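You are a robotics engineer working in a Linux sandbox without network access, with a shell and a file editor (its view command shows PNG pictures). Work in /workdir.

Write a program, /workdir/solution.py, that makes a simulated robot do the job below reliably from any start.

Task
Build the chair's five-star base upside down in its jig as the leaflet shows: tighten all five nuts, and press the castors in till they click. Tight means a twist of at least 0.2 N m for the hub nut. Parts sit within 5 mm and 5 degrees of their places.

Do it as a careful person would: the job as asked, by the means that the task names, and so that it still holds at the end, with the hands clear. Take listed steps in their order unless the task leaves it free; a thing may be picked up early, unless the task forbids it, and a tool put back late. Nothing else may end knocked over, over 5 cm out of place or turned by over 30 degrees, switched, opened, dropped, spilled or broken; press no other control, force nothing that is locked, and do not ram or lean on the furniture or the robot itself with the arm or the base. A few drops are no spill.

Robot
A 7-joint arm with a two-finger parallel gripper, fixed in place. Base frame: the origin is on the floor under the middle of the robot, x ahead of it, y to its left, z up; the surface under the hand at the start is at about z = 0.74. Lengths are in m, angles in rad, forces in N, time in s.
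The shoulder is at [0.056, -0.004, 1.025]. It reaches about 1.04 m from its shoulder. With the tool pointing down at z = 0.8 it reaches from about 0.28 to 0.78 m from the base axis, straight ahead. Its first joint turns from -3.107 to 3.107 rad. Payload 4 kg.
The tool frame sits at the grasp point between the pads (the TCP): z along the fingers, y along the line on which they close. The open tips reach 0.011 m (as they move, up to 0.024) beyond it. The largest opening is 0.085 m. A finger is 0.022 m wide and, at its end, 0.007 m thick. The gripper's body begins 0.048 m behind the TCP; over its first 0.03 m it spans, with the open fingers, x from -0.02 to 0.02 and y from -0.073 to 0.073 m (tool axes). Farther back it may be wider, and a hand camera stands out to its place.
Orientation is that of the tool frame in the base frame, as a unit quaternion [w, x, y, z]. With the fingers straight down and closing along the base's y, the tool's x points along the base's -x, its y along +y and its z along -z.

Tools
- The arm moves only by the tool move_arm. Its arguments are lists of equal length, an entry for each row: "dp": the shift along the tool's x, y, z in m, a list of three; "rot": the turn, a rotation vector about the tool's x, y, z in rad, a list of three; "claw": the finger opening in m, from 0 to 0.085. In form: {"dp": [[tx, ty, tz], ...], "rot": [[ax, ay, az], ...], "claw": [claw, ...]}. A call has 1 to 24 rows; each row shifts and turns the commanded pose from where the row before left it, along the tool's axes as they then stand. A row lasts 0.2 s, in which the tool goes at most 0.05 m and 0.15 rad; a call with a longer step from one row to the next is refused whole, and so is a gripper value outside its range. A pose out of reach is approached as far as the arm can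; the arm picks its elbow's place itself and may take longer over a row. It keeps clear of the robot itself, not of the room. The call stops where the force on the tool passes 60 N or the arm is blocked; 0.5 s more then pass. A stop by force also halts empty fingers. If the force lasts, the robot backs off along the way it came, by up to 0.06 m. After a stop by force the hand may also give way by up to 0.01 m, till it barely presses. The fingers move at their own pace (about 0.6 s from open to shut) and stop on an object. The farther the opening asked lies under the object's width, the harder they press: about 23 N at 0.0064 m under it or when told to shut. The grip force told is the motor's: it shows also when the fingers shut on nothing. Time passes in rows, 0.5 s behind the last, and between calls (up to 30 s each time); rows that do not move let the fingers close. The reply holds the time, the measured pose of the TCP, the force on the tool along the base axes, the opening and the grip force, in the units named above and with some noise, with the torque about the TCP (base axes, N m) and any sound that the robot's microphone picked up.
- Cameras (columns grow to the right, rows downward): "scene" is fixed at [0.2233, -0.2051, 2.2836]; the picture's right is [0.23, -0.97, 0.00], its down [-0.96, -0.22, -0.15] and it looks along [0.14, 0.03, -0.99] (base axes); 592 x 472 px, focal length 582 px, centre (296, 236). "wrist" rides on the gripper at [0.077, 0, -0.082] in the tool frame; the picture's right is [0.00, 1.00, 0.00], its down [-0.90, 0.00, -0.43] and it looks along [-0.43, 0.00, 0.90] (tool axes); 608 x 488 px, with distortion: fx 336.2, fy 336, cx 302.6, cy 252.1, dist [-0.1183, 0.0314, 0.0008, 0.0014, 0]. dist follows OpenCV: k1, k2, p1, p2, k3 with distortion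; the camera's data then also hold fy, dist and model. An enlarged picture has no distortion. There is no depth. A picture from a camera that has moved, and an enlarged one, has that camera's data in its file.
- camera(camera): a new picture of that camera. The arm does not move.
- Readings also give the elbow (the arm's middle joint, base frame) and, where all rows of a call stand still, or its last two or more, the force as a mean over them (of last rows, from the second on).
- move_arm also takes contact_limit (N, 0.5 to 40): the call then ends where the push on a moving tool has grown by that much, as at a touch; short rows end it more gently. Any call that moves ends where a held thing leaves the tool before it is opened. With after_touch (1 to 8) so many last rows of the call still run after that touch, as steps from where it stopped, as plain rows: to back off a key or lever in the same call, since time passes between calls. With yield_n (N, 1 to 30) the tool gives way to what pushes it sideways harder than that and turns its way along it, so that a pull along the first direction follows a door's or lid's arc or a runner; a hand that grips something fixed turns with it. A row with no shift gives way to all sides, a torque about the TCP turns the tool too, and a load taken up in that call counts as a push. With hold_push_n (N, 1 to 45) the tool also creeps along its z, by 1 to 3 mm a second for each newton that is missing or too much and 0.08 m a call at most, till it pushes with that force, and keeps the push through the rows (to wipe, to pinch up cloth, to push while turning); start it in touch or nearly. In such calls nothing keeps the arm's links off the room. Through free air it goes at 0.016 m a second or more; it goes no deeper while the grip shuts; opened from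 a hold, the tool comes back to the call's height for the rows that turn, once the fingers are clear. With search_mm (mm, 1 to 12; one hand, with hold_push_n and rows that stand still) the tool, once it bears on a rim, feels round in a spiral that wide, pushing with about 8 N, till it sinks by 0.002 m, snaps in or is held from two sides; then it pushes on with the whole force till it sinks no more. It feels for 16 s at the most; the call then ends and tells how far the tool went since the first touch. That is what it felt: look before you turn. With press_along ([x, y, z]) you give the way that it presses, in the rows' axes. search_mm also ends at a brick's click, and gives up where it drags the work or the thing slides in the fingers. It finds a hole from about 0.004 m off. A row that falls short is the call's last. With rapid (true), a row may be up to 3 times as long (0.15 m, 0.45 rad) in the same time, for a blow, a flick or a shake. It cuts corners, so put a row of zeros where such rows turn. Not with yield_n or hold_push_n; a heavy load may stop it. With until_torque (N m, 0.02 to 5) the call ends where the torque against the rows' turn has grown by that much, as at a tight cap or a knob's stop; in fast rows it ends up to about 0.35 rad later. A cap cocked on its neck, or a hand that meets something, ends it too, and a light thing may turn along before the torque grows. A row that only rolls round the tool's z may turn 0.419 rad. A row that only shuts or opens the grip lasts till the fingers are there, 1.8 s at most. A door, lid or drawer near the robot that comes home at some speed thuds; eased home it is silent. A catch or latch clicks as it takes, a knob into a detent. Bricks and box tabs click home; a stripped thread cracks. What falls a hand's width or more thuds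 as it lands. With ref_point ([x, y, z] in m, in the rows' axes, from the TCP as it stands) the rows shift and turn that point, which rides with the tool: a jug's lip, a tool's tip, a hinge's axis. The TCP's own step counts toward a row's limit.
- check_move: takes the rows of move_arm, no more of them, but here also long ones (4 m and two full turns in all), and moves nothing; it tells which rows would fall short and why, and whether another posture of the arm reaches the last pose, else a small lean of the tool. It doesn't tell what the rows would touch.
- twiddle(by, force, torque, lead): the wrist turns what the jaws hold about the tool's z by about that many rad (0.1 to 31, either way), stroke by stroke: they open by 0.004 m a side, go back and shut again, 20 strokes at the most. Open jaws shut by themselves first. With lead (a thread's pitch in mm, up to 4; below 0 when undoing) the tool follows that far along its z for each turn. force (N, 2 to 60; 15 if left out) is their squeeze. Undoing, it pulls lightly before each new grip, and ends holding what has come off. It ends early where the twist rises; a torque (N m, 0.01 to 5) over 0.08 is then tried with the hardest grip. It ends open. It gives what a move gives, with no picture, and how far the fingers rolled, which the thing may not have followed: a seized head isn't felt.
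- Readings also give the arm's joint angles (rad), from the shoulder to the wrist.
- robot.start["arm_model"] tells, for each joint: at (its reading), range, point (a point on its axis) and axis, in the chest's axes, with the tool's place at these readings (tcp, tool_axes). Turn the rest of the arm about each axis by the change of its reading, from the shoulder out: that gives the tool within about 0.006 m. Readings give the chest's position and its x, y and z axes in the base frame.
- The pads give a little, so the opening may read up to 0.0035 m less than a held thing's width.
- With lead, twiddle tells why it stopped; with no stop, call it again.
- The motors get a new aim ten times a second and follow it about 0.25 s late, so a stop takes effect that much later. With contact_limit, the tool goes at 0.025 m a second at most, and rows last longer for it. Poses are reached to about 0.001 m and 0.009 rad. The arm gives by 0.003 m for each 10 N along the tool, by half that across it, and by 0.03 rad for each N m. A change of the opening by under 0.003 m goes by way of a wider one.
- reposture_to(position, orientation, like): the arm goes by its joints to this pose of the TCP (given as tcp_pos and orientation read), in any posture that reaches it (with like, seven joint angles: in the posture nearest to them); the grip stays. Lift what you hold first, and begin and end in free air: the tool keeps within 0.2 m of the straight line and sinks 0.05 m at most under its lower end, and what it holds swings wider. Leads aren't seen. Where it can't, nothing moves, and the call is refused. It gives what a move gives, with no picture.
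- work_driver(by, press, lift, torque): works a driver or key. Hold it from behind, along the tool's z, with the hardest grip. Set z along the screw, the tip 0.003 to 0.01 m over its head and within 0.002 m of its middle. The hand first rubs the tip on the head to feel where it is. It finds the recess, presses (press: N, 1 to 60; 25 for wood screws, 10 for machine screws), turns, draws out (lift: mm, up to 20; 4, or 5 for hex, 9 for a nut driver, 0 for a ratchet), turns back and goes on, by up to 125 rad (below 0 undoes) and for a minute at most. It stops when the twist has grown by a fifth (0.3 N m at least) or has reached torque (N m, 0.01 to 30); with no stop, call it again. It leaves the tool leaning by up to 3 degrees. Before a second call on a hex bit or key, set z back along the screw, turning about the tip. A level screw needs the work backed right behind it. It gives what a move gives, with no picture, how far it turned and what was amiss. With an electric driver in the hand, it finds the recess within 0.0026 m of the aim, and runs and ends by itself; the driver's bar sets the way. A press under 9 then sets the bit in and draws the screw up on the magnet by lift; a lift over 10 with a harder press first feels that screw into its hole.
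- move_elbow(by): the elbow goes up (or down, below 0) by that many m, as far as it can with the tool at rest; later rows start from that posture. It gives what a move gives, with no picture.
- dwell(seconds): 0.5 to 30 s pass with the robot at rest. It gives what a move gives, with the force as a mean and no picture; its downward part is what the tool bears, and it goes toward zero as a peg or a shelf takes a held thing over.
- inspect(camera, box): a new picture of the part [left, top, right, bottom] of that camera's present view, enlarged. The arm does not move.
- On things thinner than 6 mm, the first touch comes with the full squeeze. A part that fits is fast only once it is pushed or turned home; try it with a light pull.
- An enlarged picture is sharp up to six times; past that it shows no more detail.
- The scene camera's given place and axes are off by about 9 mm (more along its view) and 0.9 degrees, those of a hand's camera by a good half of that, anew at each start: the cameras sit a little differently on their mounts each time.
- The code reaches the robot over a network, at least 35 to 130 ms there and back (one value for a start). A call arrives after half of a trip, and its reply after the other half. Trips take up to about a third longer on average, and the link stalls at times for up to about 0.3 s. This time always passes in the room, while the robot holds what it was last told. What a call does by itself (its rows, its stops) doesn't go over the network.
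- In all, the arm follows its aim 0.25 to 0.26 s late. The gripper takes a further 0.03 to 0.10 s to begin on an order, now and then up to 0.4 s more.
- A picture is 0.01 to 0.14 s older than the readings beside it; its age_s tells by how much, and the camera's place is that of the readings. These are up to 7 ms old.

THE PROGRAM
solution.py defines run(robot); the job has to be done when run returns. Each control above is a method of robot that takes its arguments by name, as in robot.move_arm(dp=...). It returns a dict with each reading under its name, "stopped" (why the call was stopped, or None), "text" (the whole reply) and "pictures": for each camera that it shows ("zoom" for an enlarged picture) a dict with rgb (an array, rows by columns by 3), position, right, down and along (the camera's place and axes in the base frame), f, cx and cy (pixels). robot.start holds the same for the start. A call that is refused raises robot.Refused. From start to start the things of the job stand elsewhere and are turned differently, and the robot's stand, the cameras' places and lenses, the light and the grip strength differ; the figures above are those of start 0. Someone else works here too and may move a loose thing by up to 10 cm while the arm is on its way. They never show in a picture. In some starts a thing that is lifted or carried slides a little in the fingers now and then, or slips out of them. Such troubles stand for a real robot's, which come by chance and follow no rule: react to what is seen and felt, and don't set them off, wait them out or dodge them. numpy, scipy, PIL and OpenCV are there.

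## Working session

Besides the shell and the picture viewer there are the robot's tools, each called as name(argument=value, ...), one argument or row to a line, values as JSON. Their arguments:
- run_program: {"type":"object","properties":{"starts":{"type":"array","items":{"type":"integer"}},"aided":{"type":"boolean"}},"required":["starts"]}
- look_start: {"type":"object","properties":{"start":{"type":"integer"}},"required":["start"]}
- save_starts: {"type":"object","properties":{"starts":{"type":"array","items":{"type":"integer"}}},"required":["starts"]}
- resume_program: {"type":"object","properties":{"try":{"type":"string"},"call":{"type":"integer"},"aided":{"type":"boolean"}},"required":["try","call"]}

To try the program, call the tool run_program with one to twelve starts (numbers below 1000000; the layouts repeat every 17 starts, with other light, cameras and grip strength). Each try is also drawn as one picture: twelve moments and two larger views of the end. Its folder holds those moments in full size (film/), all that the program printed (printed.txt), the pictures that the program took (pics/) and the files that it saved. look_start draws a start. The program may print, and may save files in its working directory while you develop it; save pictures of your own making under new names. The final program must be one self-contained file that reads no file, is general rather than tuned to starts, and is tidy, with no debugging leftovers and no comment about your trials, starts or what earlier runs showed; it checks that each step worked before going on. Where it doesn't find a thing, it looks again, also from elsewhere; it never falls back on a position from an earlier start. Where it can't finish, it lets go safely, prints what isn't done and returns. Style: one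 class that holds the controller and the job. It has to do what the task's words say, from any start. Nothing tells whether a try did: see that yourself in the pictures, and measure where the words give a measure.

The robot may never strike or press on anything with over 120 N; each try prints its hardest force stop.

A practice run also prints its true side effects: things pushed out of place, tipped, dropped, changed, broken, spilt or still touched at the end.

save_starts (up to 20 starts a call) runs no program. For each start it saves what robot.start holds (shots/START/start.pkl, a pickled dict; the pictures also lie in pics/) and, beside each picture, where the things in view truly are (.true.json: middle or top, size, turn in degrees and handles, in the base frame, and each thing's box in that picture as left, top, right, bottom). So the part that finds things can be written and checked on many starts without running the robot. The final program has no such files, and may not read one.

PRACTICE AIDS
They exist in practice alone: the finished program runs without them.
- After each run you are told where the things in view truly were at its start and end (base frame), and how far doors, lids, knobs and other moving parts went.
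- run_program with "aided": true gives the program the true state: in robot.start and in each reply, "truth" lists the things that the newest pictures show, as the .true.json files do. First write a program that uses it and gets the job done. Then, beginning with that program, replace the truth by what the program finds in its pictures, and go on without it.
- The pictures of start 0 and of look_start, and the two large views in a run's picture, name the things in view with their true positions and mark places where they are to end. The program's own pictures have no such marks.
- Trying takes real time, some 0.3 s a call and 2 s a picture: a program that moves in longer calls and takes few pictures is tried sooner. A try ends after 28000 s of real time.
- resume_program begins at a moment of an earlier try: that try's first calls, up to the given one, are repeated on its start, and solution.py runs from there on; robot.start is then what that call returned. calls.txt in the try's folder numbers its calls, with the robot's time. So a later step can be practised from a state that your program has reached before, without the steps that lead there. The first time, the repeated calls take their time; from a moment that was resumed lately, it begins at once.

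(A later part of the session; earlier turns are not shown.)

```bash
cd /workdir && ls -la . src dev && wc -l src/* && cat src/a_head* src/c_class* src/d_move*
```

```text
.:
total 88
drwxr-xr-x  8 agent agent  4096 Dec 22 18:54 .
drwxr-xr-x 22 root  root   4096 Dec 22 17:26 ..
drwxr-xr-x  2 agent agent  4096 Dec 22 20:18 dev
drwxr-xr-x  2 agent agent  4096 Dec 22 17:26 pics
drwxr-xr-x 23 agent agent  4096 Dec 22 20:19 runs
drwxr-xr-x 19 agent agent  4096 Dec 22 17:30 shots
-rw-r--r--  1 agent agent 55610 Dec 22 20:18 solution.py
drwxr-xr-x  2 agent agent  4096 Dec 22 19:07 src
drwxr-xr-x  3 agent agent  4096 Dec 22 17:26 start0

dev:
total 12736
drwxr-xr-x 2 agent agent    4096 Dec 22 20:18 .
drwxr-xr-x 8 agent agent    4096 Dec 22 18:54 ..
-rw-r--r-- 1 agent agent    1092 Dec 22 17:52 a1.py
-rw-r--r-- 1 agent agent    4512 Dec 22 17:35 base0.py
-rw-r--r-- 1 agent agent     346 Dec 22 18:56 build.py
-rw-r--r-- 1 agent agent     176 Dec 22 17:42 cal0.npy
-rw-r--r-- 1 agent agent    1860 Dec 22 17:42 cal0.py
-rw-r--r-- 1 agent agent    2188 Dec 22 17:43 dims1.py
-rw-r--r-- 1 agent agent    2741 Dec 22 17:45 dims2.py
-rw-r--r-- 1 agent agent    2737 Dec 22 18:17 dims3.py
-rw-r--r-- 1 agent agent    5038 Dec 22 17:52 geo.py
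-rw-r--r-- 1 agent agent    1288 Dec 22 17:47 hubplan.py
-rw-r--r-- 1 agent agent    3070 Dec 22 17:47 kin.py
-rw-r--r-- 1 agent agent    1118 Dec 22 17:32 mont.py
-rw-r--r-- 1 agent agent     843 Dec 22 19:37 notes.py
-rw-r--r-- 1 agent agent    2710 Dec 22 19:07 off.py
-rw-r--r-- 1 agent agent     886 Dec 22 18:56 r1.py
-rw-r--r-- 1 agent agent    1861 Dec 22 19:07 r2.py
-rw-r--r-- 1 agent agent     772 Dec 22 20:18 r3.py
-rw-r--r-- 1 agent agent 2852887 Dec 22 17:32 scene_a.png
-rw-r--r-- 1 agent agent 2533406 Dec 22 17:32 scene_b.png
-rw-r--r-- 1 agent agent     206 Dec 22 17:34 show.py
-rw-r--r-- 1 agent agent    1312 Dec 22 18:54 t1.py
-rw-r--r-- 1 agent agent     412 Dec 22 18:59 t2.py
-rw-r--r-- 1 agent agent     604 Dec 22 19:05 t3.py
-rw-r--r-- 1 agent agent    1466 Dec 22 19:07 t4.py
-rw-r--r-- 1 agent agent     621 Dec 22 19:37 t5.py
-rw-r--r-- 1 agent agent    1637 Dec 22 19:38 t6.py
-rw-r--r-- 1 agent agent     375 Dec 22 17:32 truths.py
-rw-r--r-- 1 agent agent   68646 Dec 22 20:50 v.png
-rw-r--r-- 1 agent agent   15654 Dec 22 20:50 v0.png
-rw-r--r-- 1 agent agent  814760 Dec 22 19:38 v1.png
-rw-r--r-- 1 agent agent   14774 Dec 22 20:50 v2.png
-rw-r--r-- 1 agent agent 1701644 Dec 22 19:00 v3.png
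-rw-r--r-- 1 agent agent 2606404 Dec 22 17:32 wrist_a.png
-rw-r--r-- 1 agent agent 2290907 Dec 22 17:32 wrist_b.png
-rw-r--r-- 1 agent agent    5486 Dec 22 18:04 x.py

src:
total 84
drwxr-xr-x 2 agent agent  4096 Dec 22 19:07 .
drwxr-xr-x 8 agent agent  4096 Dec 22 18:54 ..
-rw-r--r-- 1 agent agent 13361 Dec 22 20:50 a_head.py
-rw-r--r-- 1 agent agent  8232 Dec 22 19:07 b_see.py
-rw-r--r-- 1 agent agent   891 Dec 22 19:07 c_class.py
-rw-r--r-- 1 agent agent  5704 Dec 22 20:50 d_move.py
-rw-r--r-- 1 agent agent 10947 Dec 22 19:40 e_find.py
-rw-r--r-- 1 agent agent 10142 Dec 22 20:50 f_hand.py
-rw-r--r-- 1 agent agent  8296 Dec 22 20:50 g_job.py
  271 src/a_head.py
  147 src/b_see.py
   18 src/c_class.py
  104 src/d_move.py
  183 src/e_find.py
  183 src/f_hand.py
  173 src/g_job.py
 1079 total
"""Builds a chair's five-star base upside down in its jig: hub, legs, clamp plate, nuts, castors.

Every part is a model made of convex solids. The wrist camera finds a part by its colour and outline and
measures it, on the table and again in the hand, by fitting the model's edges to the picture. Poses are
4x4 matrices in the base frame. A step that fails raises RuntimeError and is tried again from a new look.
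"""
from itertools import product
from types import SimpleNamespace

import cv2
import numpy as np
from numpy.linalg import inv, norm
from scipy import ndimage
from scipy.spatial import ConvexHull
from scipy.spatial.transform import Rotation

UP = np.array([0.0, 0.0, 1.0])
FIFTH = 2 * np.pi / 5
TABLE = 0.74                   # rough height of the table; the jig gives the exact one
SHOULDER = np.array([0.06, 0.0, 1.025])
UPPER_ARM, FOREARM, WRIST = 0.421, 0.314, 0.3095
SPAN = (0.255, 0.725)          # usable distances from the shoulder to the wrist joint
OPEN = 0.085
CELL = 0.003                   # grid of the colour maps

STUD_CIRCLE, STUD_TOP = 0.066, 0.0595      # on the hub, from its underside
LEG_LENGTH, SOCKET_TOP = 0.204, 0.038      # on a leg, from the foot of its root hole
AXLE = (0.019, 0.0, 0.063)                 # on a castor, from the end of its stem
PITCH_MM, THREAD = 1.25, 0.0066            # a nut's pitch, and how far it is screwed down


def pose(at=(0, 0, 0), turn=(0, 0, 0)):
    """Pose from a position and a rotation vector."""
    result = np.eye(4)
    result[:3, :3], result[:3, 3] = Rotation.from_rotvec(turn).as_matrix(), at
    return result


def spin(angle):
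    return pose(turn=angle * UP)


def raised(frame, height):
    return pose(height * UP) @ frame


def placed(frame, points):
    return np.asarray(points) @ frame[:3, :3].T + frame[:3, 3]


def rotation(frame):
    return Rotation.from_matrix(frame[:3, :3]).as_rotvec()


def yaw(frame):
    """Turn about the vertical of a pose, or of each in an array, whether its z points up or down."""
    sign = np.sign(frame[..., 2, 2])
    return np.arctan2(frame[..., 1, 0] - sign * frame[..., 0, 1], frame[..., 0, 0] + sign * frame[..., 1, 1])


def tilt(frame):
    return np.arccos(np.clip(frame[..., 2, 2], -1, 1))


def wrap(angle):
    return (angle + np.pi) % (2 * np.pi) - np.pi


def polar(point):
    """Bearing and distance of a point from the arm's first joint."""
    x, y = point[..., 0] - SHOULDER[0], point[..., 1] - SHOULDER[1]
    return np.arctan2(y, x), np.hypot(x, y)


def around(bearing, distance, height):
    return np.array([SHOULDER[0] + distance * np.cos(bearing), SHOULDER[1] + distance * np.sin(bearing), height])


def hand_pose(at, heading, lean=0.0):
    """Fingers down and the camera towards the heading; lean swings the fingertips that way."""
    return pose(at, heading * UP) @ pose(turn=(0, -lean, 0)) @ pose(turn=(np.pi, 0, 0))


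def in_reach(tool):
    """Whether the arm, elbow up, gets to a tool pose with its wrist neither straight nor bent to the limit."""
    line = tool[..., :3, 3] - WRIST * tool[..., :3, 2] - SHOULDER
    span, level = norm(line, axis=-1), norm(line[..., :2], axis=-1)
    cosine = (FOREARM ** 2 + span ** 2 - UPPER_ARM ** 2) / (2 * FOREARM * span)
    slope = np.arctan2(line[..., 2], level) - np.arccos(np.clip(cosine, -1, 1))
    bend = np.cos(slope) * (line[..., :2] * tool[..., :2, 2]).sum(-1) / level + np.sin(slope) * tool[..., 2, 2]
    return (SPAN[0] < span) & (span < SPAN[1]) & (np.cos(2.0) < bend) & (bend < np.cos(0.15))


def strain(tool):
    """How awkward a tool pose is for the arm; infinite where it or the way up from it is out of reach."""
    cost = 0.3 * (np.pi - tilt(tool)) ** 2 + 0.003 * wrap(yaw(tool) - polar(tool[..., :3, 3])[0]) ** 2
    return np.where(in_reach(tool) & in_reach(raised(tool, 0.05)), cost, np.inf)


def fingertip(width):
    """How far the fingertips reach beyond the TCP at this opening."""
    return np.sqrt(0.0575 ** 2 - (width / 2 - 0.0057) ** 2) - 0.033


def circle(radius, x=0.0, y=0.0, corners=32):
    angles = np.arange(corners) * 2 * np.pi / corners
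    return (x, y) + radius / np.cos(np.pi / corners) * np.c_[np.cos(angles), np.sin(angles)]


def rounded(centres, radius):
    """Outline of a convex polygon whose corners are arcs about these centres."""
    points = np.vstack([circle(radius, x, y, 20) for x, y in centres])
    return points[ConvexHull(points).vertices]


def oblong(start, end, half, radius):
    return rounded(product((start + radius, end - radius), (radius - half, half - radius)), radius)


def prism(outline, *heights):
    return np.vstack([np.c_[outline, np.full(len(outline), z)] for z in heights])


def fivefold(solids):
    return [placed(spin(k * FIFTH), solid) for k in range(5) for solid in solids]


def outside(body, points):
    """How far points lie outside a convex body."""
    return (points @ body.planes[:, :3].T + body.planes[:, 3]).max(1)


def edge_samples(start, end, one, other, spacing):
    """Samples of an edge: place, direction and the normals of the two faces that meet there."""
    count = max(1, round(norm(end - start) / spacing))
    return [(start + (k + 0.5) / count * (end - start), (end - start) / norm(end - start), one, other)
            for k in range(count)]


def convex_body(corners, spacing):
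    hull = ConvexHull(corners)
    normals, edges = hull.equations[:, :3], []
    for (face, k), other in np.ndenumerate(hull.neighbors):
        if other > face and normals[face] @ normals[other] < 0.9999:
            edges += edge_samples(*corners[np.delete(hull.simplices[face], k)], normals[face], normals[other], spacing)
    middle = corners.mean(0)
    return SimpleNamespace(corners=corners, planes=np.unique(hull.equations.round(6), axis=0), edges=np.array(edges),
                           middle=middle, radius=norm(corners - middle, axis=1).max())


def shape(solids, marks=(), bores=(), spacing=0.003):
    """Model from the corners of convex solids and from outlines on top faces; of a bore only the near side shows."""
    bodies, edges = [convex_body(corners, spacing) for corners in solids], []
    for body in bodies:
        gaps = [outside(other, body.edges[:, 0]) for other in bodies if other is not body]
        edges += list(body.edges[np.min(gaps, axis=0) > 1e-4] if gaps else body.edges)
    for outline, is_bore in [(mark, False) for mark in marks] + [(bore, True) for bore in bores]:
        for start, end in zip(outline, np.roll(outline, -1, 0)):
            edges += edge_samples(start, end, UP, np.cross(UP, end - start) if is_bore else -UP, spacing)
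    return SimpleNamespace(bodies=bodies, edges=np.array(edges), corners=np.vstack(solids))


def gap(model, frame, other, other_frame):
    """Least distance between two models, up to 0.02 m; below zero where they overlap."""
    least, relative = 0.02, inv(frame) @ other_frame
    for bodies, points in ((model.bodies, placed(relative, other.edges[:, 0])),
                           (other.bodies, placed(inv(relative), model.edges[:, 0]))):
        for body in bodies:
            near = points[norm(points - body.middle, axis=1) < body.radius + least]
            least = outside(body, near).min(initial=least)
    return least


def jig_shape():
    stop = placed(spin(FIFTH / 2), prism(oblong(0.079, 0.088, 0.017, 0.002), 0.012, 0.0185))
    arm = prism(oblong(0.0, 0.292, 0.0277, 0.008), 0.0, 0.012)
    pad = prism(oblong(0.225, 0.2866, 0.024, 0.003), 0.012, 0.02)
    return shape([prism(circle(0.101, corners=90), 0.0, 0.012)] + fivefold([arm, pad, stop]),
                 marks=fivefold([prism(circle(0.004, 0.15, corners=16), 0.0122)]), spacing=0.005)


def stud_solid(x):
    shank, end = circle(0.004, x, corners=16), circle(0.003, x, corners=16)
    return np.vstack([prism(shank, 0.008, STUD_TOP - 0.001), prism(end, STUD_TOP)])


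def pentagon_shape(thickness, collar, solids=(), bores=()):
    outline = rounded([0.0785 * spin(k * FIFTH)[:2, 0] for k in range(5)], 0.014)
    return shape([prism(outline, 0.0, thickness), prism(circle(0.0285), 0.0, collar)] + fivefold(solids),
                 bores=[prism(circle(0.025), collar)] + fivefold(bores))


def leg_shape():
    top = prism(oblong(-0.0135, 0.0335, 0.0135, 0.003), 0.032)
    root = np.vstack([prism(oblong(-0.015, 0.035, 0.015, 0.0045), 0.0, 0.0305), top])
    shaft = np.array([(x, side * (half - inset), z)
                      for x, half, height in ((0.035, 0.015, 0.031), (0.192, 0.0115, 0.024))
                      for side, (inset, z) in product((1, -1), ((0, 0), (0, height - 0.004), (0.004, height)))])
    boss = circle(0.0146, LEG_LENGTH)
    return shape([root, shaft, prism(boss, 0.0, SOCKET_TOP)],
                 marks=[top, prism(circle(0.0045, corners=24), 0.032), prism(boss, SOCKET_TOP),
                        prism(circle(0.0062, LEG_LENGTH, corners=24), SOCKET_TOP)])


def castor_shape():
    upright = pose(AXLE, (np.pi / 2, 0, 0))
    wheels = [np.vstack([prism(circle(0.0248), 0.0105 * side, 0.0228 * side),
                         prism(circle(0.0238), 0.0098 * side, 0.024 * side)]) for side in (1, -1)]
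    caps = [prism(circle(0.012), 0.024 * side, 0.0255 * side) for side in (1, -1)]
    stem = np.vstack([prism(circle(0.0053), 0.003, 0.022), prism(circle(0.004), 0.0)])
    housing = prism(oblong(-0.02, 0.02, 0.019, 0.008), -0.0099, 0.0099)
    barrel = prism(circle(0.0098), 0.022, 0.056)
    return shape([placed(upright, solid) for solid in wheels + caps + [housing]] + [stem, barrel], spacing=0.002)


def nut_shape():
    body = np.vstack([prism(circle(0.0123, corners=12), 0.004, 0.0135), prism(circle(0.0116, corners=12), 0.014)])
    return shape([body, prism(circle(0.007, corners=12), 0.0, 0.004)], spacing=0.0015,
                 marks=[prism(circle(radius, corners=24), 0.014) for radius in (0.0042, 0.0059)])


def hand_shape(width, tip=None, more=()):
    inner, tip = width / 2, tip or fingertip(width)
    links = [(0.011, [(inner, tip), (inner + 0.007, tip), (inner + 0.013, tip - 0.0375), (inner, tip - 0.0375)]),
             (0.0135, [(inner + 0.013, tip - 0.033), (inner + 0.031, tip - 0.048), (0.07, -0.085), (0.02, -0.08)]),
             (0.0195, [(inner + 0.003, tip - 0.04), (inner + 0.014, tip - 0.044), (0.02, -0.08), (0.01, -0.07)])]
    fingers = [np.array([(x, side * y, z) for x in (half, -half) for y, z in outline])
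               for (half, outline), side in product(links, (1, -1))]
    return shape(fingers + [prism(circle(0.04, corners=12), -0.078, -0.16), *more], spacing=0.005)


def part_kinds():
    """For each kind of part: how it looks, lies, is gripped and is put in place.

    level: height of its outline. fold: its symmetry. turns: ways round that look alike from above. support: least
    share of its edges that must show. attitudes: turns from upright in which it may lie or be set down.
    holds: points between the pads, each with its closing line. bite: how far the fingertips pass that point.
    side: the hand's largest sideways lean on it. entry: height over the seat at which the close fit begins.
    pins: the points that have to line up there. front: how far they must stand out on the camera's side.
    feel: the push that tells a miss.
    """
    def kind(name, model, **traits):
        usual = dict(count=5, colour="grey", fold=1, turns=1, twist=0.08, rest=np.eye(4), attitudes=[(0, 0, 0)],
                     support=0.45, side=0.0, pins=[(0, 0, 0)], front=-1.0, feel=2.0)
        return SimpleNamespace(name=name, model=model, middle=model.corners.mean(0), **{**usual, **traits})

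    def all_round(height, count):
        return [((0, 0, height), spin(np.pi * k / count)[:3, 0]) for k in range(count)]

    x, y, z = np.eye(3)
    studs = [placed(spin(k * FIFTH), (STUD_CIRCLE, 0, 0)) for k in range(5)]
    hole = prism(circle(0.0045, STUD_CIRCLE, corners=16), 0.006)
    return (
        kind("jig", jig_shape(), colour="wood", level=0.012, fold=5),
        kind("hub", pentagon_shape(0.008, 0.0395, solids=[stud_solid(STUD_CIRCLE)]), count=1, level=0.006, fold=5,
             support=0.55, holds=all_round(0.032, 20), bite=0.012, width=0.0565, opening=0.072, entry=0.007, pins=studs),
        kind("leg", leg_shape(), level=0.03, turns=2,
             attitudes=[np.radians(roll) * x for roll in (0, 30, -30, 90, -90, 120, -120, 180)],
             holds=[((0.078, 0, 0.016), y), ((0.078, 0, 0.0145), z)], bite=0.012, width=0.0283, opening=0.042,
             side=0.45, entry=STUD_TOP - 0.008, front=0.03, feel=0.9),
        kind("clamp plate", pentagon_shape(0.006, 0.022, bores=[hole]), count=1, level=0.005, fold=5,
             holds=all_round(0.016, 20), bite=0.007, width=0.0565, opening=0.072, entry=STUD_TOP - 0.04, pins=studs),
        kind("nut", nut_shape(), colour="orange", level=0.011, fold=12, twist=0.26,
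             attitudes=[np.radians(roll) * x for roll in (0, 90, 180)], holds=all_round(0.009, 6), bite=0.006,
             width=0.0255, opening=0.038, side=0.25, entry=0.0065, feel=1.5),
        kind("castor", castor_shape(), level=0.07, turns=4, twist=0.25, support=0.55,
             rest=pose((0, 0, 0.0085), 0.05 * y), attitudes=[1.42 * y, -0.98 * y, np.pi / 2 * x, -np.pi / 2 * x],
             holds=[(AXLE, y), (AXLE + 0.024 * y, x), (AXLE - 0.024 * y, x)], bite=0.016, width=0.052, opening=0.066,
             entry=0.0215, front=0.03))


class ChairBase:
    """The controller and the job."""

    def __init__(self, robot):
        self.robot = robot
        self.chance = np.random.default_rng(0)
        self.claw, self.heard = OPEN, ""
        self.read(robot.start)
        self.camera_in_tool = inv(self.tool) @ self.mount_of(robot.start["pictures"]["wrist"])
        self.correction = np.eye(4)     # the camera's true pose in its given one
        self.table, self.table_tint, self.desk = TABLE, None, None
        self.surveys = 0
        self.jig, *self.kinds = part_kinds()
        self.hub, self.leg, self.plate, self.nut, self.castor = self.kinds
        self.loose = []                 # things seen lying about: kind, frame, support
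        self.built = []                 # the jig and what is mounted in it: kind, frame, place
        self.held = None                # the thing in the hand: kind, grip, origin

    # Moving

    def read(self, reply):
        w, x, y, z = reply["orientation"]
        self.tool = pose(reply["tcp_pos"], Rotation.from_quat([x, y, z, w]).as_rotvec())
        self.width, self.roll = reply["width"], reply["joint angles"][6]
        self.force = np.array(reply.get("mean force", reply["force"]))
        self.heard += str(reply.get("heard") or "")
        return reply

    def follow(self, path, still=0, **options):
        """Runs through these tool poses, one a row, and rests for some rows. Returns why it stopped, if it did."""
        rows = [inv(before) @ after for before, after in zip([self.tool] + path, path)] + [np.eye(4)] * still
        stopped = None
        while rows and not stopped:
            batch, rows = rows[:24], rows[24:]
            stopped = self.read(self.robot.move_arm(dp=[row[:3, 3].tolist() for row in batch],
                                                    rot=[rotation(row).tolist() for row in batch],
                                                    claw=[self.claw] * len(batch), **options))["stopped"]
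            if self.held and (self.width < 0.5 * self.held.kind.width or "left the tool" in (stopped or "")):
                name, self.held = self.held.kind.name, None
                raise RuntimeError(f"the {name} slipped out of the fingers")
        return stopped

    def straight(self, target, step=0.03, **options):
        shift, turn = target[:3, 3] - self.tool[:3, 3], rotation(inv(self.tool) @ target)
        count = int(max(norm(shift) / step, norm(turn) / 0.1)) + 1
        return self.follow([pose(shift * k / count) @ self.tool @ pose(turn=turn * k / count)
                            for k in range(1, count + 1)], **options)

    def set_claw(self, opening):
        if opening != self.claw:
            self.claw = opening
            self.follow([], still=1)

    def weigh(self, rows=8):
        """Mean upward force on the tool at rest."""
        self.follow([], still=rows)
        return self.force[2]

    @staticmethod
    def within_reach(tool):
        """The nearest pose in reach at the same height and attitude."""
        wrist = placed(tool, (0, 0, -WRIST))
        bearing, distance = polar(wrist)
        limits = np.sqrt(np.maximum(np.square(SPAN) - (wrist[2] - SHOULDER[2]) ** 2, 0))
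        return pose(around(bearing, np.clip(distance, *limits), wrist[2]) - wrist) @ tool

    def hand(self, width, tip=None):
        """Model of the gripper with its camera and wrist."""
        camera = placed(self.camera_in_tool, prism(oblong(-0.025, 0.025, 0.022, 0.004), -0.03, 0.008))
        return hand_shape(width, tip, [camera, prism(circle(0.047, corners=8), -0.16, -WRIST)])

    def clear_height(self, target):
        """TCP height at which the hand and what it holds pass over everything on the way to the target."""
        way = np.linspace(self.tool[:2, 3], target[:2, 3], 12)
        top = self.table + 0.06
        for thing in self.loose + self.built:
            corners = placed(thing.frame, thing.kind.model.corners[::4])
            if norm(corners[:, None, :2] - way, axis=2).min() < 0.17:
                top = max(top, corners[:, 2].max())
        low = self.hand(self.width).corners
        if self.held:
            low = np.vstack([low, placed(self.held.grip, self.held.kind.model.corners)])
        return top + 0.018 - min((low @ end[2, :3]).min() for end in (self.tool, target))

    def travel(self, target):
        """Rises, swings round the first joint and sinks to the target, turning the hand the way its last joint allows."""
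        def coordinates(tool, roll):
            bearing, distance = polar(tool[:3, 3])
            level = hand_pose((0, 0, 0), yaw(tool))
            return np.r_[bearing, distance, tool[2, 3], roll + wrap(yaw(tool) - bearing - roll),
                         rotation(inv(level) @ tool)]

        start, end = coordinates(self.tool, self.roll), coordinates(target, 0.0)
        if abs(end[3]) > 2.9 and abs(end[3] - start[3]) > np.pi and abs(start[3]) > 2:
            end[3] -= 2 * np.pi * np.sign(end[3])
        corners, height = np.array([start, start, end, end]), self.clear_height(target)
        corners[1:3, 2] = np.maximum(corners[1:3, 2], height)
        step, path = 0.03 if self.held else 0.042, [self.tool]
        for before, after in zip(corners, corners[1:]):
            for point in np.linspace(before, after, int(norm((after - before) * [200, 200, 200, 50, 50, 50, 50])) + 2):
                tool = self.within_reach(hand_pose(around(*point[:3]), point[0] + point[3]) @ pose(turn=point[4:]))
                row = inv(path[-1]) @ tool
                if norm(row[:3, 3]) > step - 0.003 or norm(rotation(row)) > 0.115:
                    path.append(tool)
            path.append(tool)
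        stopped = self.follow(path[1:])
        error = inv(self.tool) @ tool
        if stopped and (norm(error[:3, 3]) > 0.015 or norm(rotation(error)) > 0.05):
            if norm(self.force) > 15 or self.tool[2, 3] < height - 0.01:
                raise RuntimeError(f"the arm was stopped on its way: {stopped}")
            self.repose(self.within_reach(raised(tool, max(0.0, height + 0.06 - tool[2, 3]))))
            self.straight(tool)

    def repose(self, target):
        """Goes to the target by the joints, where the present posture can't follow."""
        self.straight(self.within_reach(raised(self.tool, 0.06)))
        x, y, z, w = Rotation.from_matrix(target[:3, :3]).as_quat()
        try:
            self.read(self.robot.reposture_to(position=target[:3, 3].tolist(), orientation=[w, x, y, z]))
        except self.robot.Refused as reason:
            raise RuntimeError(f"the arm can't get there: {reason}")
```

```bash
cd /workdir && cat src/b_see* src/e_find*
```

```text
    # Seeing

    @staticmethod
    def mount_of(data):
        axes = np.array([data["right"], data["down"], data["along"]]).T
        return pose(data["position"], Rotation.from_matrix(axes).as_rotvec())

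    def picture(self):
        """A new view from the wrist camera."""
        data = self.robot.camera(camera="wrist")["pictures"]["wrist"]
        return SimpleNamespace(image=cv2.GaussianBlur(data["rgb"].astype(np.float32), (0, 0), 0.8),
                               mount=self.mount_of(data), focal=np.array([data["f"], data.get("fy", data["f"])]),
                               centre=np.array([data["cx"], data["cy"]]) - 0.5, dist=data.get("dist", [0] * 5),
                               tool=self.tool, hand=hand_shape(self.width))

    def eye(self, view):
        return view.mount @ self.correction

    @staticmethod
    def pixels(view, points):
        """Pixels of points given in the camera's axes; those far outside its field stay far outside."""
        flat = points[..., :2] / np.maximum(points[..., 2:], 0.005)
        x, y = flat[..., 0], flat[..., 1]
        k1, k2, p1, p2, _ = view.dist
        square = np.minimum(x * x + y * y, 2.0)
        scale = 1 + k1 * square + k2 * square ** 2 + 2 * (p1 * y + p2 * x) * (square < 2.0)
        return (flat * scale[..., None] + square[..., None] * (p2, p1)) * view.focal + view.centre

    @staticmethod
    def hidden(points, eye, model, frame, margin):
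        """Which points the model, grown by the margin, hides from the eye."""
        points, eye = placed(inv(frame), points), placed(inv(frame), eye)
        rays = (points - eye) / norm(points - eye, axis=1)[:, None]
        result = np.zeros(len(points), bool)
        for body in model.bodies:
            near = norm(np.cross(rays, body.middle - eye), axis=1) < body.radius + 0.005
            normals, offsets = body.planes[:, :3], body.planes[:, 3] - margin
            start = points[near] @ normals.T + offsets
            slope = normals @ eye + offsets - start
            crossing = -start / np.where(slope == 0, 1e-12, slope)
            enter = np.where(slope < 0, crossing, 0).max(1, initial=0)
            leave = np.where(slope >= 0, crossing, 1).min(1, initial=1)
            result[near] |= enter < leave
        return result

    def outline(self, model, frame, view, cover):
        """The model's edge samples that show in a view; cover lists other things that may hide them."""
        eye = self.eye(view)
        sight = placed(inv(frame), eye[:3, 3]) - model.edges[:, 0]
        facing = (model.edges[:, 2:] * sight[:, None]).sum(2) > 0
        edges = model.edges[facing[:, 0] != facing[:, 1]]
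        points = placed(frame, edges[:, 0])
        spots = self.pixels(view, placed(inv(eye), points))
        shown = ((spots > 4) & (spots < np.array(view.image.shape[1::-1]) - 5)).all(1)
        screens = [(model, frame, -0.0002), (view.hand, view.tool, 0.001)] + [(m, f, 0.0005) for m, f in cover]
        for screen in screens:
            shown[shown] = ~self.hidden(points[shown], eye[:3, 3], *screen)
        return edges[shown]

    def edge_profiles(self, model, views, cover, change, values, spread):
        """Across each edge sample: how its place moves with the values, and the picture's contrast per half pixel."""
        slopes, lines = [], []
        for view in views:
            def in_camera(these):
                frame, correction = change(these)
                return inv(view.mount @ correction) @ frame

            edges = self.outline(model, change(values)[0], view, cover)
            frame = in_camera(values)
            spots = self.pixels(view, placed(frame, edges[:, 0]))
            along = self.pixels(view, placed(frame, edges[:, 0] + 1e-4 * edges[:, 1])) - spots
            across = np.c_[-along[:, 1], along[:, 0]] / norm(along, axis=1)[:, None]
            moved = [self.pixels(view, placed(in_camera(values + step), edges[:, 0]))
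                     for step in 1e-5 * np.eye(len(values))]
            slopes.append(((np.array(moved) - spots) * across).sum(2).T / 1e-5)
            lines.append((view.image, spots, across))
        slopes = np.vstack(slopes)
        reach = int(2 * min(90, 6 + 1.5 * norm(slopes * spread, axis=1).max(initial=0)))
        steps = np.arange(-reach, reach + 1)[None, :, None] / 2
        profiles = [cv2.remap(image, (spots[:, None] + steps * across[:, None]).astype(np.float32), None,
                              cv2.INTER_CUBIC, borderMode=cv2.BORDER_REPLICATE)
                    for image, spots, across in lines if len(spots)]
        if len(slopes) < 12:
            return None, None
        return slopes, 2 * norm(ndimage.gaussian_filter1d(np.vstack(profiles), 1.2, axis=1, order=1), axis=2)

    def search(self, slopes, strength, spread):
        """The change within the spread that puts most edge samples on edges, by a narrowing random search."""
        every = max(1, len(slopes) // 400)
        slopes, strength = slopes[::every], strength[::every]
        rows, reach = np.arange(len(slopes)), strength.shape[1] // 2
        typical = 2 * np.median(norm(slopes * spread, axis=1))
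        best = np.zeros((1, len(spread)))
        for scale in (1.0, 0.35, 0.12, 0.04):
            tries = best[self.chance.integers(len(best), size=2000)]
            tries = np.vstack([best, np.clip(tries + scale * self.chance.uniform(-1, 1, tries.shape), -1, 1)])
            slack = max(1.5, typical * scale / 6)
            reward = ndimage.gaussian_filter1d(ndimage.maximum_filter1d(strength, int(slack) * 2 + 1), slack / 2)
            columns = np.clip(reach + 2 * (tries * spread) @ slopes.T + 0.5, 0, 2 * reach).astype(int)
            best = tries[np.argsort(0.02 * (tries ** 2).mean(1) - reward[rows, columns].mean(1))[:25]]
        return best[0] * spread

    def align(self, model, views, change, spread, cover=()):
        """Fits values, each off by up to its spread; change(values) gives the model's pose and the camera's correction.

        Returns the values and the share of the model's edges that the pictures bear out.
        """
        spread = np.asarray(spread, float)
        values, support = np.zeros(len(spread)), 0.0
        for scale in (1.0, 0.2, 0.0, 0.0, 0.0):
            slopes, contrast = self.edge_profiles(model, views, cover, change, values, spread * scale)
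            if slopes is None:
                return values, 0.0
            before, after = np.roll(contrast, 1, 1), np.roll(contrast, -1, 1)
            strength = np.where((contrast >= before) & (contrast >= after), contrast ** 2 / (contrast ** 2 + 25), 0)
            if scale:
                values = values + self.search(slopes, strength, spread * scale)
                continue
            steps = (np.arange(contrast.shape[1]) - contrast.shape[1] // 2) / 2
            peak = np.arange(len(slopes)), np.argmax(strength * np.exp(-steps ** 2 / 6), axis=1)
            bend = np.minimum(before[peak] + after[peak] - 2 * contrast[peak], -1e-6)
            offsets = steps[peak[1]] + np.clip((before[peak] - after[peak]) / (4 * bend), -0.5, 0.5)
            step = np.zeros(len(values))
            for _ in range(6):
                misses = offsets - slopes @ step
                weighted = slopes.T * (strength[peak] / (1 + (misses / 0.6) ** 2))
                step = np.linalg.solve(weighted @ slopes + np.diag(6 / spread ** 2),
                                       weighted @ offsets - 6 * values / spread ** 2)
            values = values + step
            support = np.mean(strength[peak] * (abs(misses) < 1.2))
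        return values, support

    def measure(self, model, guess, views, spread, about=None, cover=()):
        """Pose of a model near a guess, and its support. The spread is along and round the axes of the frame about."""
        about = pose(guess[:3, 3]) if about is None else about
        spread = np.array(spread, float)
        free = spread > 0

        def change(values):
            full = np.zeros(6)
            full[free] = values
            return about @ pose(full[:3], full[3:]) @ inv(about) @ guess, self.correction

        values, support = self.align(model, views, change, spread[free], cover)
        return change(values)[0], support


    # Finding

    def viewpoint(self, point, distance, heading, lean):
        """Tool pose from which the point shows at that distance, in the middle of the picture above the fingers."""
        attitude = hand_pose((0, 0, 0), heading, lean)
        return pose(point - placed(attitude @ self.camera_in_tool, distance * np.array([0, -0.24, 0.97]))) @ attitude

    def look_at(self, point, distance, heading=None, lean=0.2):
        """A view of the point from above, leaning more where it is far away."""
        heading = polar(point)[0] if heading is None else heading
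        poses = [self.viewpoint(point, distance, heading, lean + more) for more in (0, 0.1, 0.2, 0.3, 0.4)]
        tool = next((tool for tool in poses if in_reach(tool)), poses[0])
        self.travel(raised(tool, max(0.0, self.clear_height(tool) - tool[2, 3])))
        return self.picture()

    def survey(self):
        """Views of the whole work place, from other places each time."""
        self.set_claw(OPEN)
        shift, turn = ((0.0, -1.57), (-0.15, 1.57), (0.2, -1.2))[self.surveys % 3]
        self.surveys += 1
        bearings = np.linspace(-1.05, 0.95, 5) + shift
        if polar(self.tool[:3, 3])[0] > 0:
            bearings = bearings[::-1]
        return [self.look_at(around(bearing, 0.54, self.table), 0.49, bearing + turn) for bearing in bearings]

    @staticmethod
    def tints(view):
        """Red and blue against green, which shadows and exposure leave alone."""
        logs = np.log(cv2.GaussianBlur(view.image, (0, 0), 1.0) + 8)
        return logs[..., ::2] - logs[..., 1:2]

    def silhouette(self, view, model, frame):
        mask = np.zeros(view.image.shape[:2], np.uint8)
        for body in model.bodies:
            points = placed(inv(self.eye(view)) @ frame, body.edges[:, 0])
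            points = points[points[:, 2] > 0.01]
            if len(points):
                cv2.fillConvexPoly(mask, cv2.convexHull(self.pixels(view, points).round().astype(np.int32)), 1)
        return cv2.dilate(mask, np.ones((5, 5), np.uint8)) > 0

    def chart(self, views, colour, level):
        """Map of the work place at a height over the table: cell centres, where the colour shows, and what is seen."""
        grid = np.stack(np.meshgrid(np.arange(0.1, 1.05, CELL), np.arange(-0.95, 0.95, CELL), [self.table + level],
                                    indexing="ij"), -1)[:, :, 0]
        found, seen = np.zeros((2,) + grid.shape[:2], np.float32)
        for view in views:
            red, blue = np.moveaxis(self.tints(view) - self.table_tint, 2, 0)
            shows = {"table": (abs(red) < 0.13) & (abs(blue) < 0.05),
                     "grey": (red > 0.14) & (red < 0.5) & (blue > -0.12),
                     "wood": (red > 0.2) & (red - blue < 0.75) & (blue < -0.11),
                     "orange": red - blue > 0.75}[colour]
            for thing in self.built:
                if colour == thing.kind.colour:
                    shows &= ~self.silhouette(view, thing.kind.model, thing.frame)
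            free = ~self.silhouette(view, view.hand, view.tool)
            spots = self.pixels(view, placed(inv(self.eye(view)), grid)).astype(np.float32)
            found += cv2.remap((shows & free).astype(np.float32), spots, None, cv2.INTER_LINEAR)
            seen += cv2.remap(free.astype(np.float32), spots, None, cv2.INTER_LINEAR)
        area = tuple(slice(cells.min(), cells.max() + 1) for cells in np.nonzero(seen > 0.5))
        return grid[area], (found / np.maximum(seen, 0.5))[area], (seen > 0.5)[area]

    @staticmethod
    def footprint(model, frame, margin):
        """The model seen from above, as a square of cells about the frame's parent origin."""
        half = int((norm(placed(frame, model.corners)[:, :2], axis=1).max() + margin) / CELL) + 2
        mask = np.zeros((2 * half + 1,) * 2, np.uint8)
        for body in model.bodies:
            cells = (placed(frame, body.corners)[:, 1::-1] / CELL + half) * 16
            cv2.fillConvexPoly(mask, cv2.convexHull(cells.round().astype(np.int32)), 1, shift=4)
        return mask

    def outlines_found(self, kind, grid, colour):
        """Poses at which the kind's outline is filled with its colour and has little of it round about."""
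        centred = pose(-kind.middle * (1, 1, 0)) @ kind.rest
        size = norm(placed(centred, kind.model.corners)[:, :2], axis=1).max()
        angles = np.linspace(0, 2 * np.pi / kind.fold, int(2 * np.pi / kind.fold * size / 0.008) + 1, endpoint=False)
        masks = [self.footprint(kind.model, spin(angle) @ centred, 0.012) for angle in angles]
        best, which = np.zeros(colour.shape, np.float32), np.zeros(colour.shape, int)
        for k, mask in enumerate(masks):
            rim = cv2.dilate(mask, np.ones((7, 7), np.uint8)) - mask
            score = cv2.filter2D(colour, -1, mask / mask.sum() - rim / rim.sum(), borderType=cv2.BORDER_CONSTANT)
            which[score > best] = k
            best = np.maximum(best, score)
        best += self.chance.uniform(0, 1e-4, best.shape)
        peaks = np.argwhere((best > 0.38) & (best == ndimage.maximum_filter(best, 11)))
        peaks = [cell for cell in map(tuple, peaks) if self.on_desk(grid[cell]) and polar(grid[cell])[1] < 0.96]
        peaks = sorted(peaks, key=lambda cell: -best[cell])[:14]
        return [pose((*grid[cell][:2], self.table), angles[which[cell]] * UP) @ centred for cell in peaks]

    def on_desk(self, points, margin=0.0):
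        """Whether these points all lie over the work table, that far from its edge."""
        origin, depth = self.desk
        cells = (np.atleast_2d(points)[:, :2] - origin) / CELL
        return ndimage.map_coordinates(depth, cells.T, order=0).min() > margin

    def recognise(self, kind, guess, views, spread=0.01):
        """Pose and support of a thing lying near a guess, which may have it the wrong way round."""
        centre = pose(placed(guess, kind.middle))
        fits = [self.measure(kind.model, centre @ spin(2 * np.pi * k / kind.turns) @ inv(centre) @ guess, views,
                             (spread, spread, 0, 0, 0, kind.twist), centre) for k in range(kind.turns)]
        return max(fits, key=lambda fit: fit[1] + 0.03 * (fit is fits[0]))

    def spot(self, kind, views):
        """Finds the loose things of a kind in these views, in place of those that were known to lie there.

        Returns the places of what may be such a thing but needs a better view.
        """
        grid, colour, seen = self.chart(views, kind.colour, kind.level)
        for thing in [thing for thing in self.loose if thing.kind is kind]:
            cells = (placed(thing.frame, kind.model.corners)[:, :2] - grid[0, 0, :2]) / CELL
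            if ndimage.map_coordinates(seen, cells.T, order=0).all():
                thing.frame, thing.support = self.recognise(kind, thing.frame, views, 0.005)
        self.loose = [thing for thing in self.loose if thing.support > 0.9 * thing.kind.support]
        found, doubtful = [], []
        for guess in self.outlines_found(kind, grid, colour):
            if self.vacant(placed(guess, kind.middle)):
                frame, support = self.recognise(kind, guess, views)
                if support > kind.support:
                    found.append(SimpleNamespace(kind=kind, frame=frame, support=support))
                else:
                    doubtful.append(placed(guess, kind.middle))
        for thing in sorted(found, key=lambda one: -one.support):
            if self.missing(kind) and self.vacant(placed(thing.frame, kind.middle)):
                self.loose.append(thing)
        return doubtful

    def missing(self, kind):
        return kind.count - sum(thing.kind is kind for thing in self.loose + self.built)

    def vacant(self, point):
        """Whether no known part lies at this point."""
        for thing in self.loose + self.built[1:]:
            corners = placed(thing.frame, thing.kind.model.corners)[:, :2].astype(np.float32)
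            if cv2.pointPolygonTest(cv2.convexHull(corners), point[:2].tolist(), False) >= 0:
                return False
        return True

    def take_stock(self, kinds, views):
        """Finds the things of these kinds, and looks closer at doubtful places while some are missing."""
        doubts = [(kind, self.spot(kind, views)) for kind in kinds]
        for kind, points in doubts:
            for point in [point for point in points if self.vacant(point)][:3]:
                if self.missing(kind) and self.vacant(point):
                    self.spot(kind, [self.look_at(point, 0.3)])

    def find_jig(self):
        """Finds the table, the jig and, from views of it all round, how the camera really sits on the hand."""
        for _ in range(3):
            views = self.survey()
            tints = np.vstack([self.tints(view)[20:280:4, 150:450:4].reshape(-1, 2) for view in views[1:-1]])
            counts, *bins = np.histogram2d(*tints.T, bins=50, range=[(-1, 1)] * 2)
            common = np.unravel_index(ndimage.gaussian_filter(counts, 1).argmax(), counts.shape)
            common = np.array([bins[0][common[0]], bins[1][common[1]]]) + 0.02
            self.table_tint = np.median(tints[norm(tints - common, axis=1) < 0.1], axis=0)
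            grid, colour, _ = self.chart(views, "table", 0.0)
            patches = ndimage.label(ndimage.binary_opening(colour > 0.3, iterations=2))[0]
            desk = np.pad(patches == np.argmax(np.bincount(patches.ravel())[1:]) + 1, 30)
            desk = ndimage.binary_fill_holes(ndimage.binary_closing(desk, iterations=25))
            self.desk = grid[0, 0, :2] - 30 * CELL, ndimage.distance_transform_edt(desk) * CELL
            guesses = self.outlines_found(self.jig, *self.chart(views, "wood", self.jig.level)[:2])
            if guesses and self.calibrate(guesses[0], views):
                return views
        raise RuntimeError("the jig was not found")

    def calibrate(self, frame, views):
        centre = placed(frame, (0, 0, 0.012))
        bearing = polar(centre)[0]
        stations = [(0.34, 0.0, 0.4), (0.2, -2.4, 0.0), (0.17, -1.2, 0.3), (0.3, 0.6, -0.25), (0.17, 1.6, 0.0), (0.26, 2.6, 0.1)]
        close = [self.look_at(centre, distance, bearing + turn, lean) for distance, turn, lean in stations]
        spread = np.array([0.012, 0.012, 0.004, 0.03] + [0.008] * 3 + [0.015] * 3)
        for these, scale in ((views, 1.0), (views + close[:1], 0.7), (close, 0.7), (close, 0.4), (close, 0.3)):
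            def change(values):
                return frame @ pose(values[:3], values[3] * UP), self.correction @ pose(values[4:7], values[7:])

            values, support = self.align(self.jig.model, these, change, spread * scale)
            frame, self.correction = change(values)
        if support < 0.45:
            self.correction = np.eye(4)
            return False
        self.table = frame[2, 3]
        self.built = [SimpleNamespace(kind=self.jig, frame=frame, place=0)]
        return True
```

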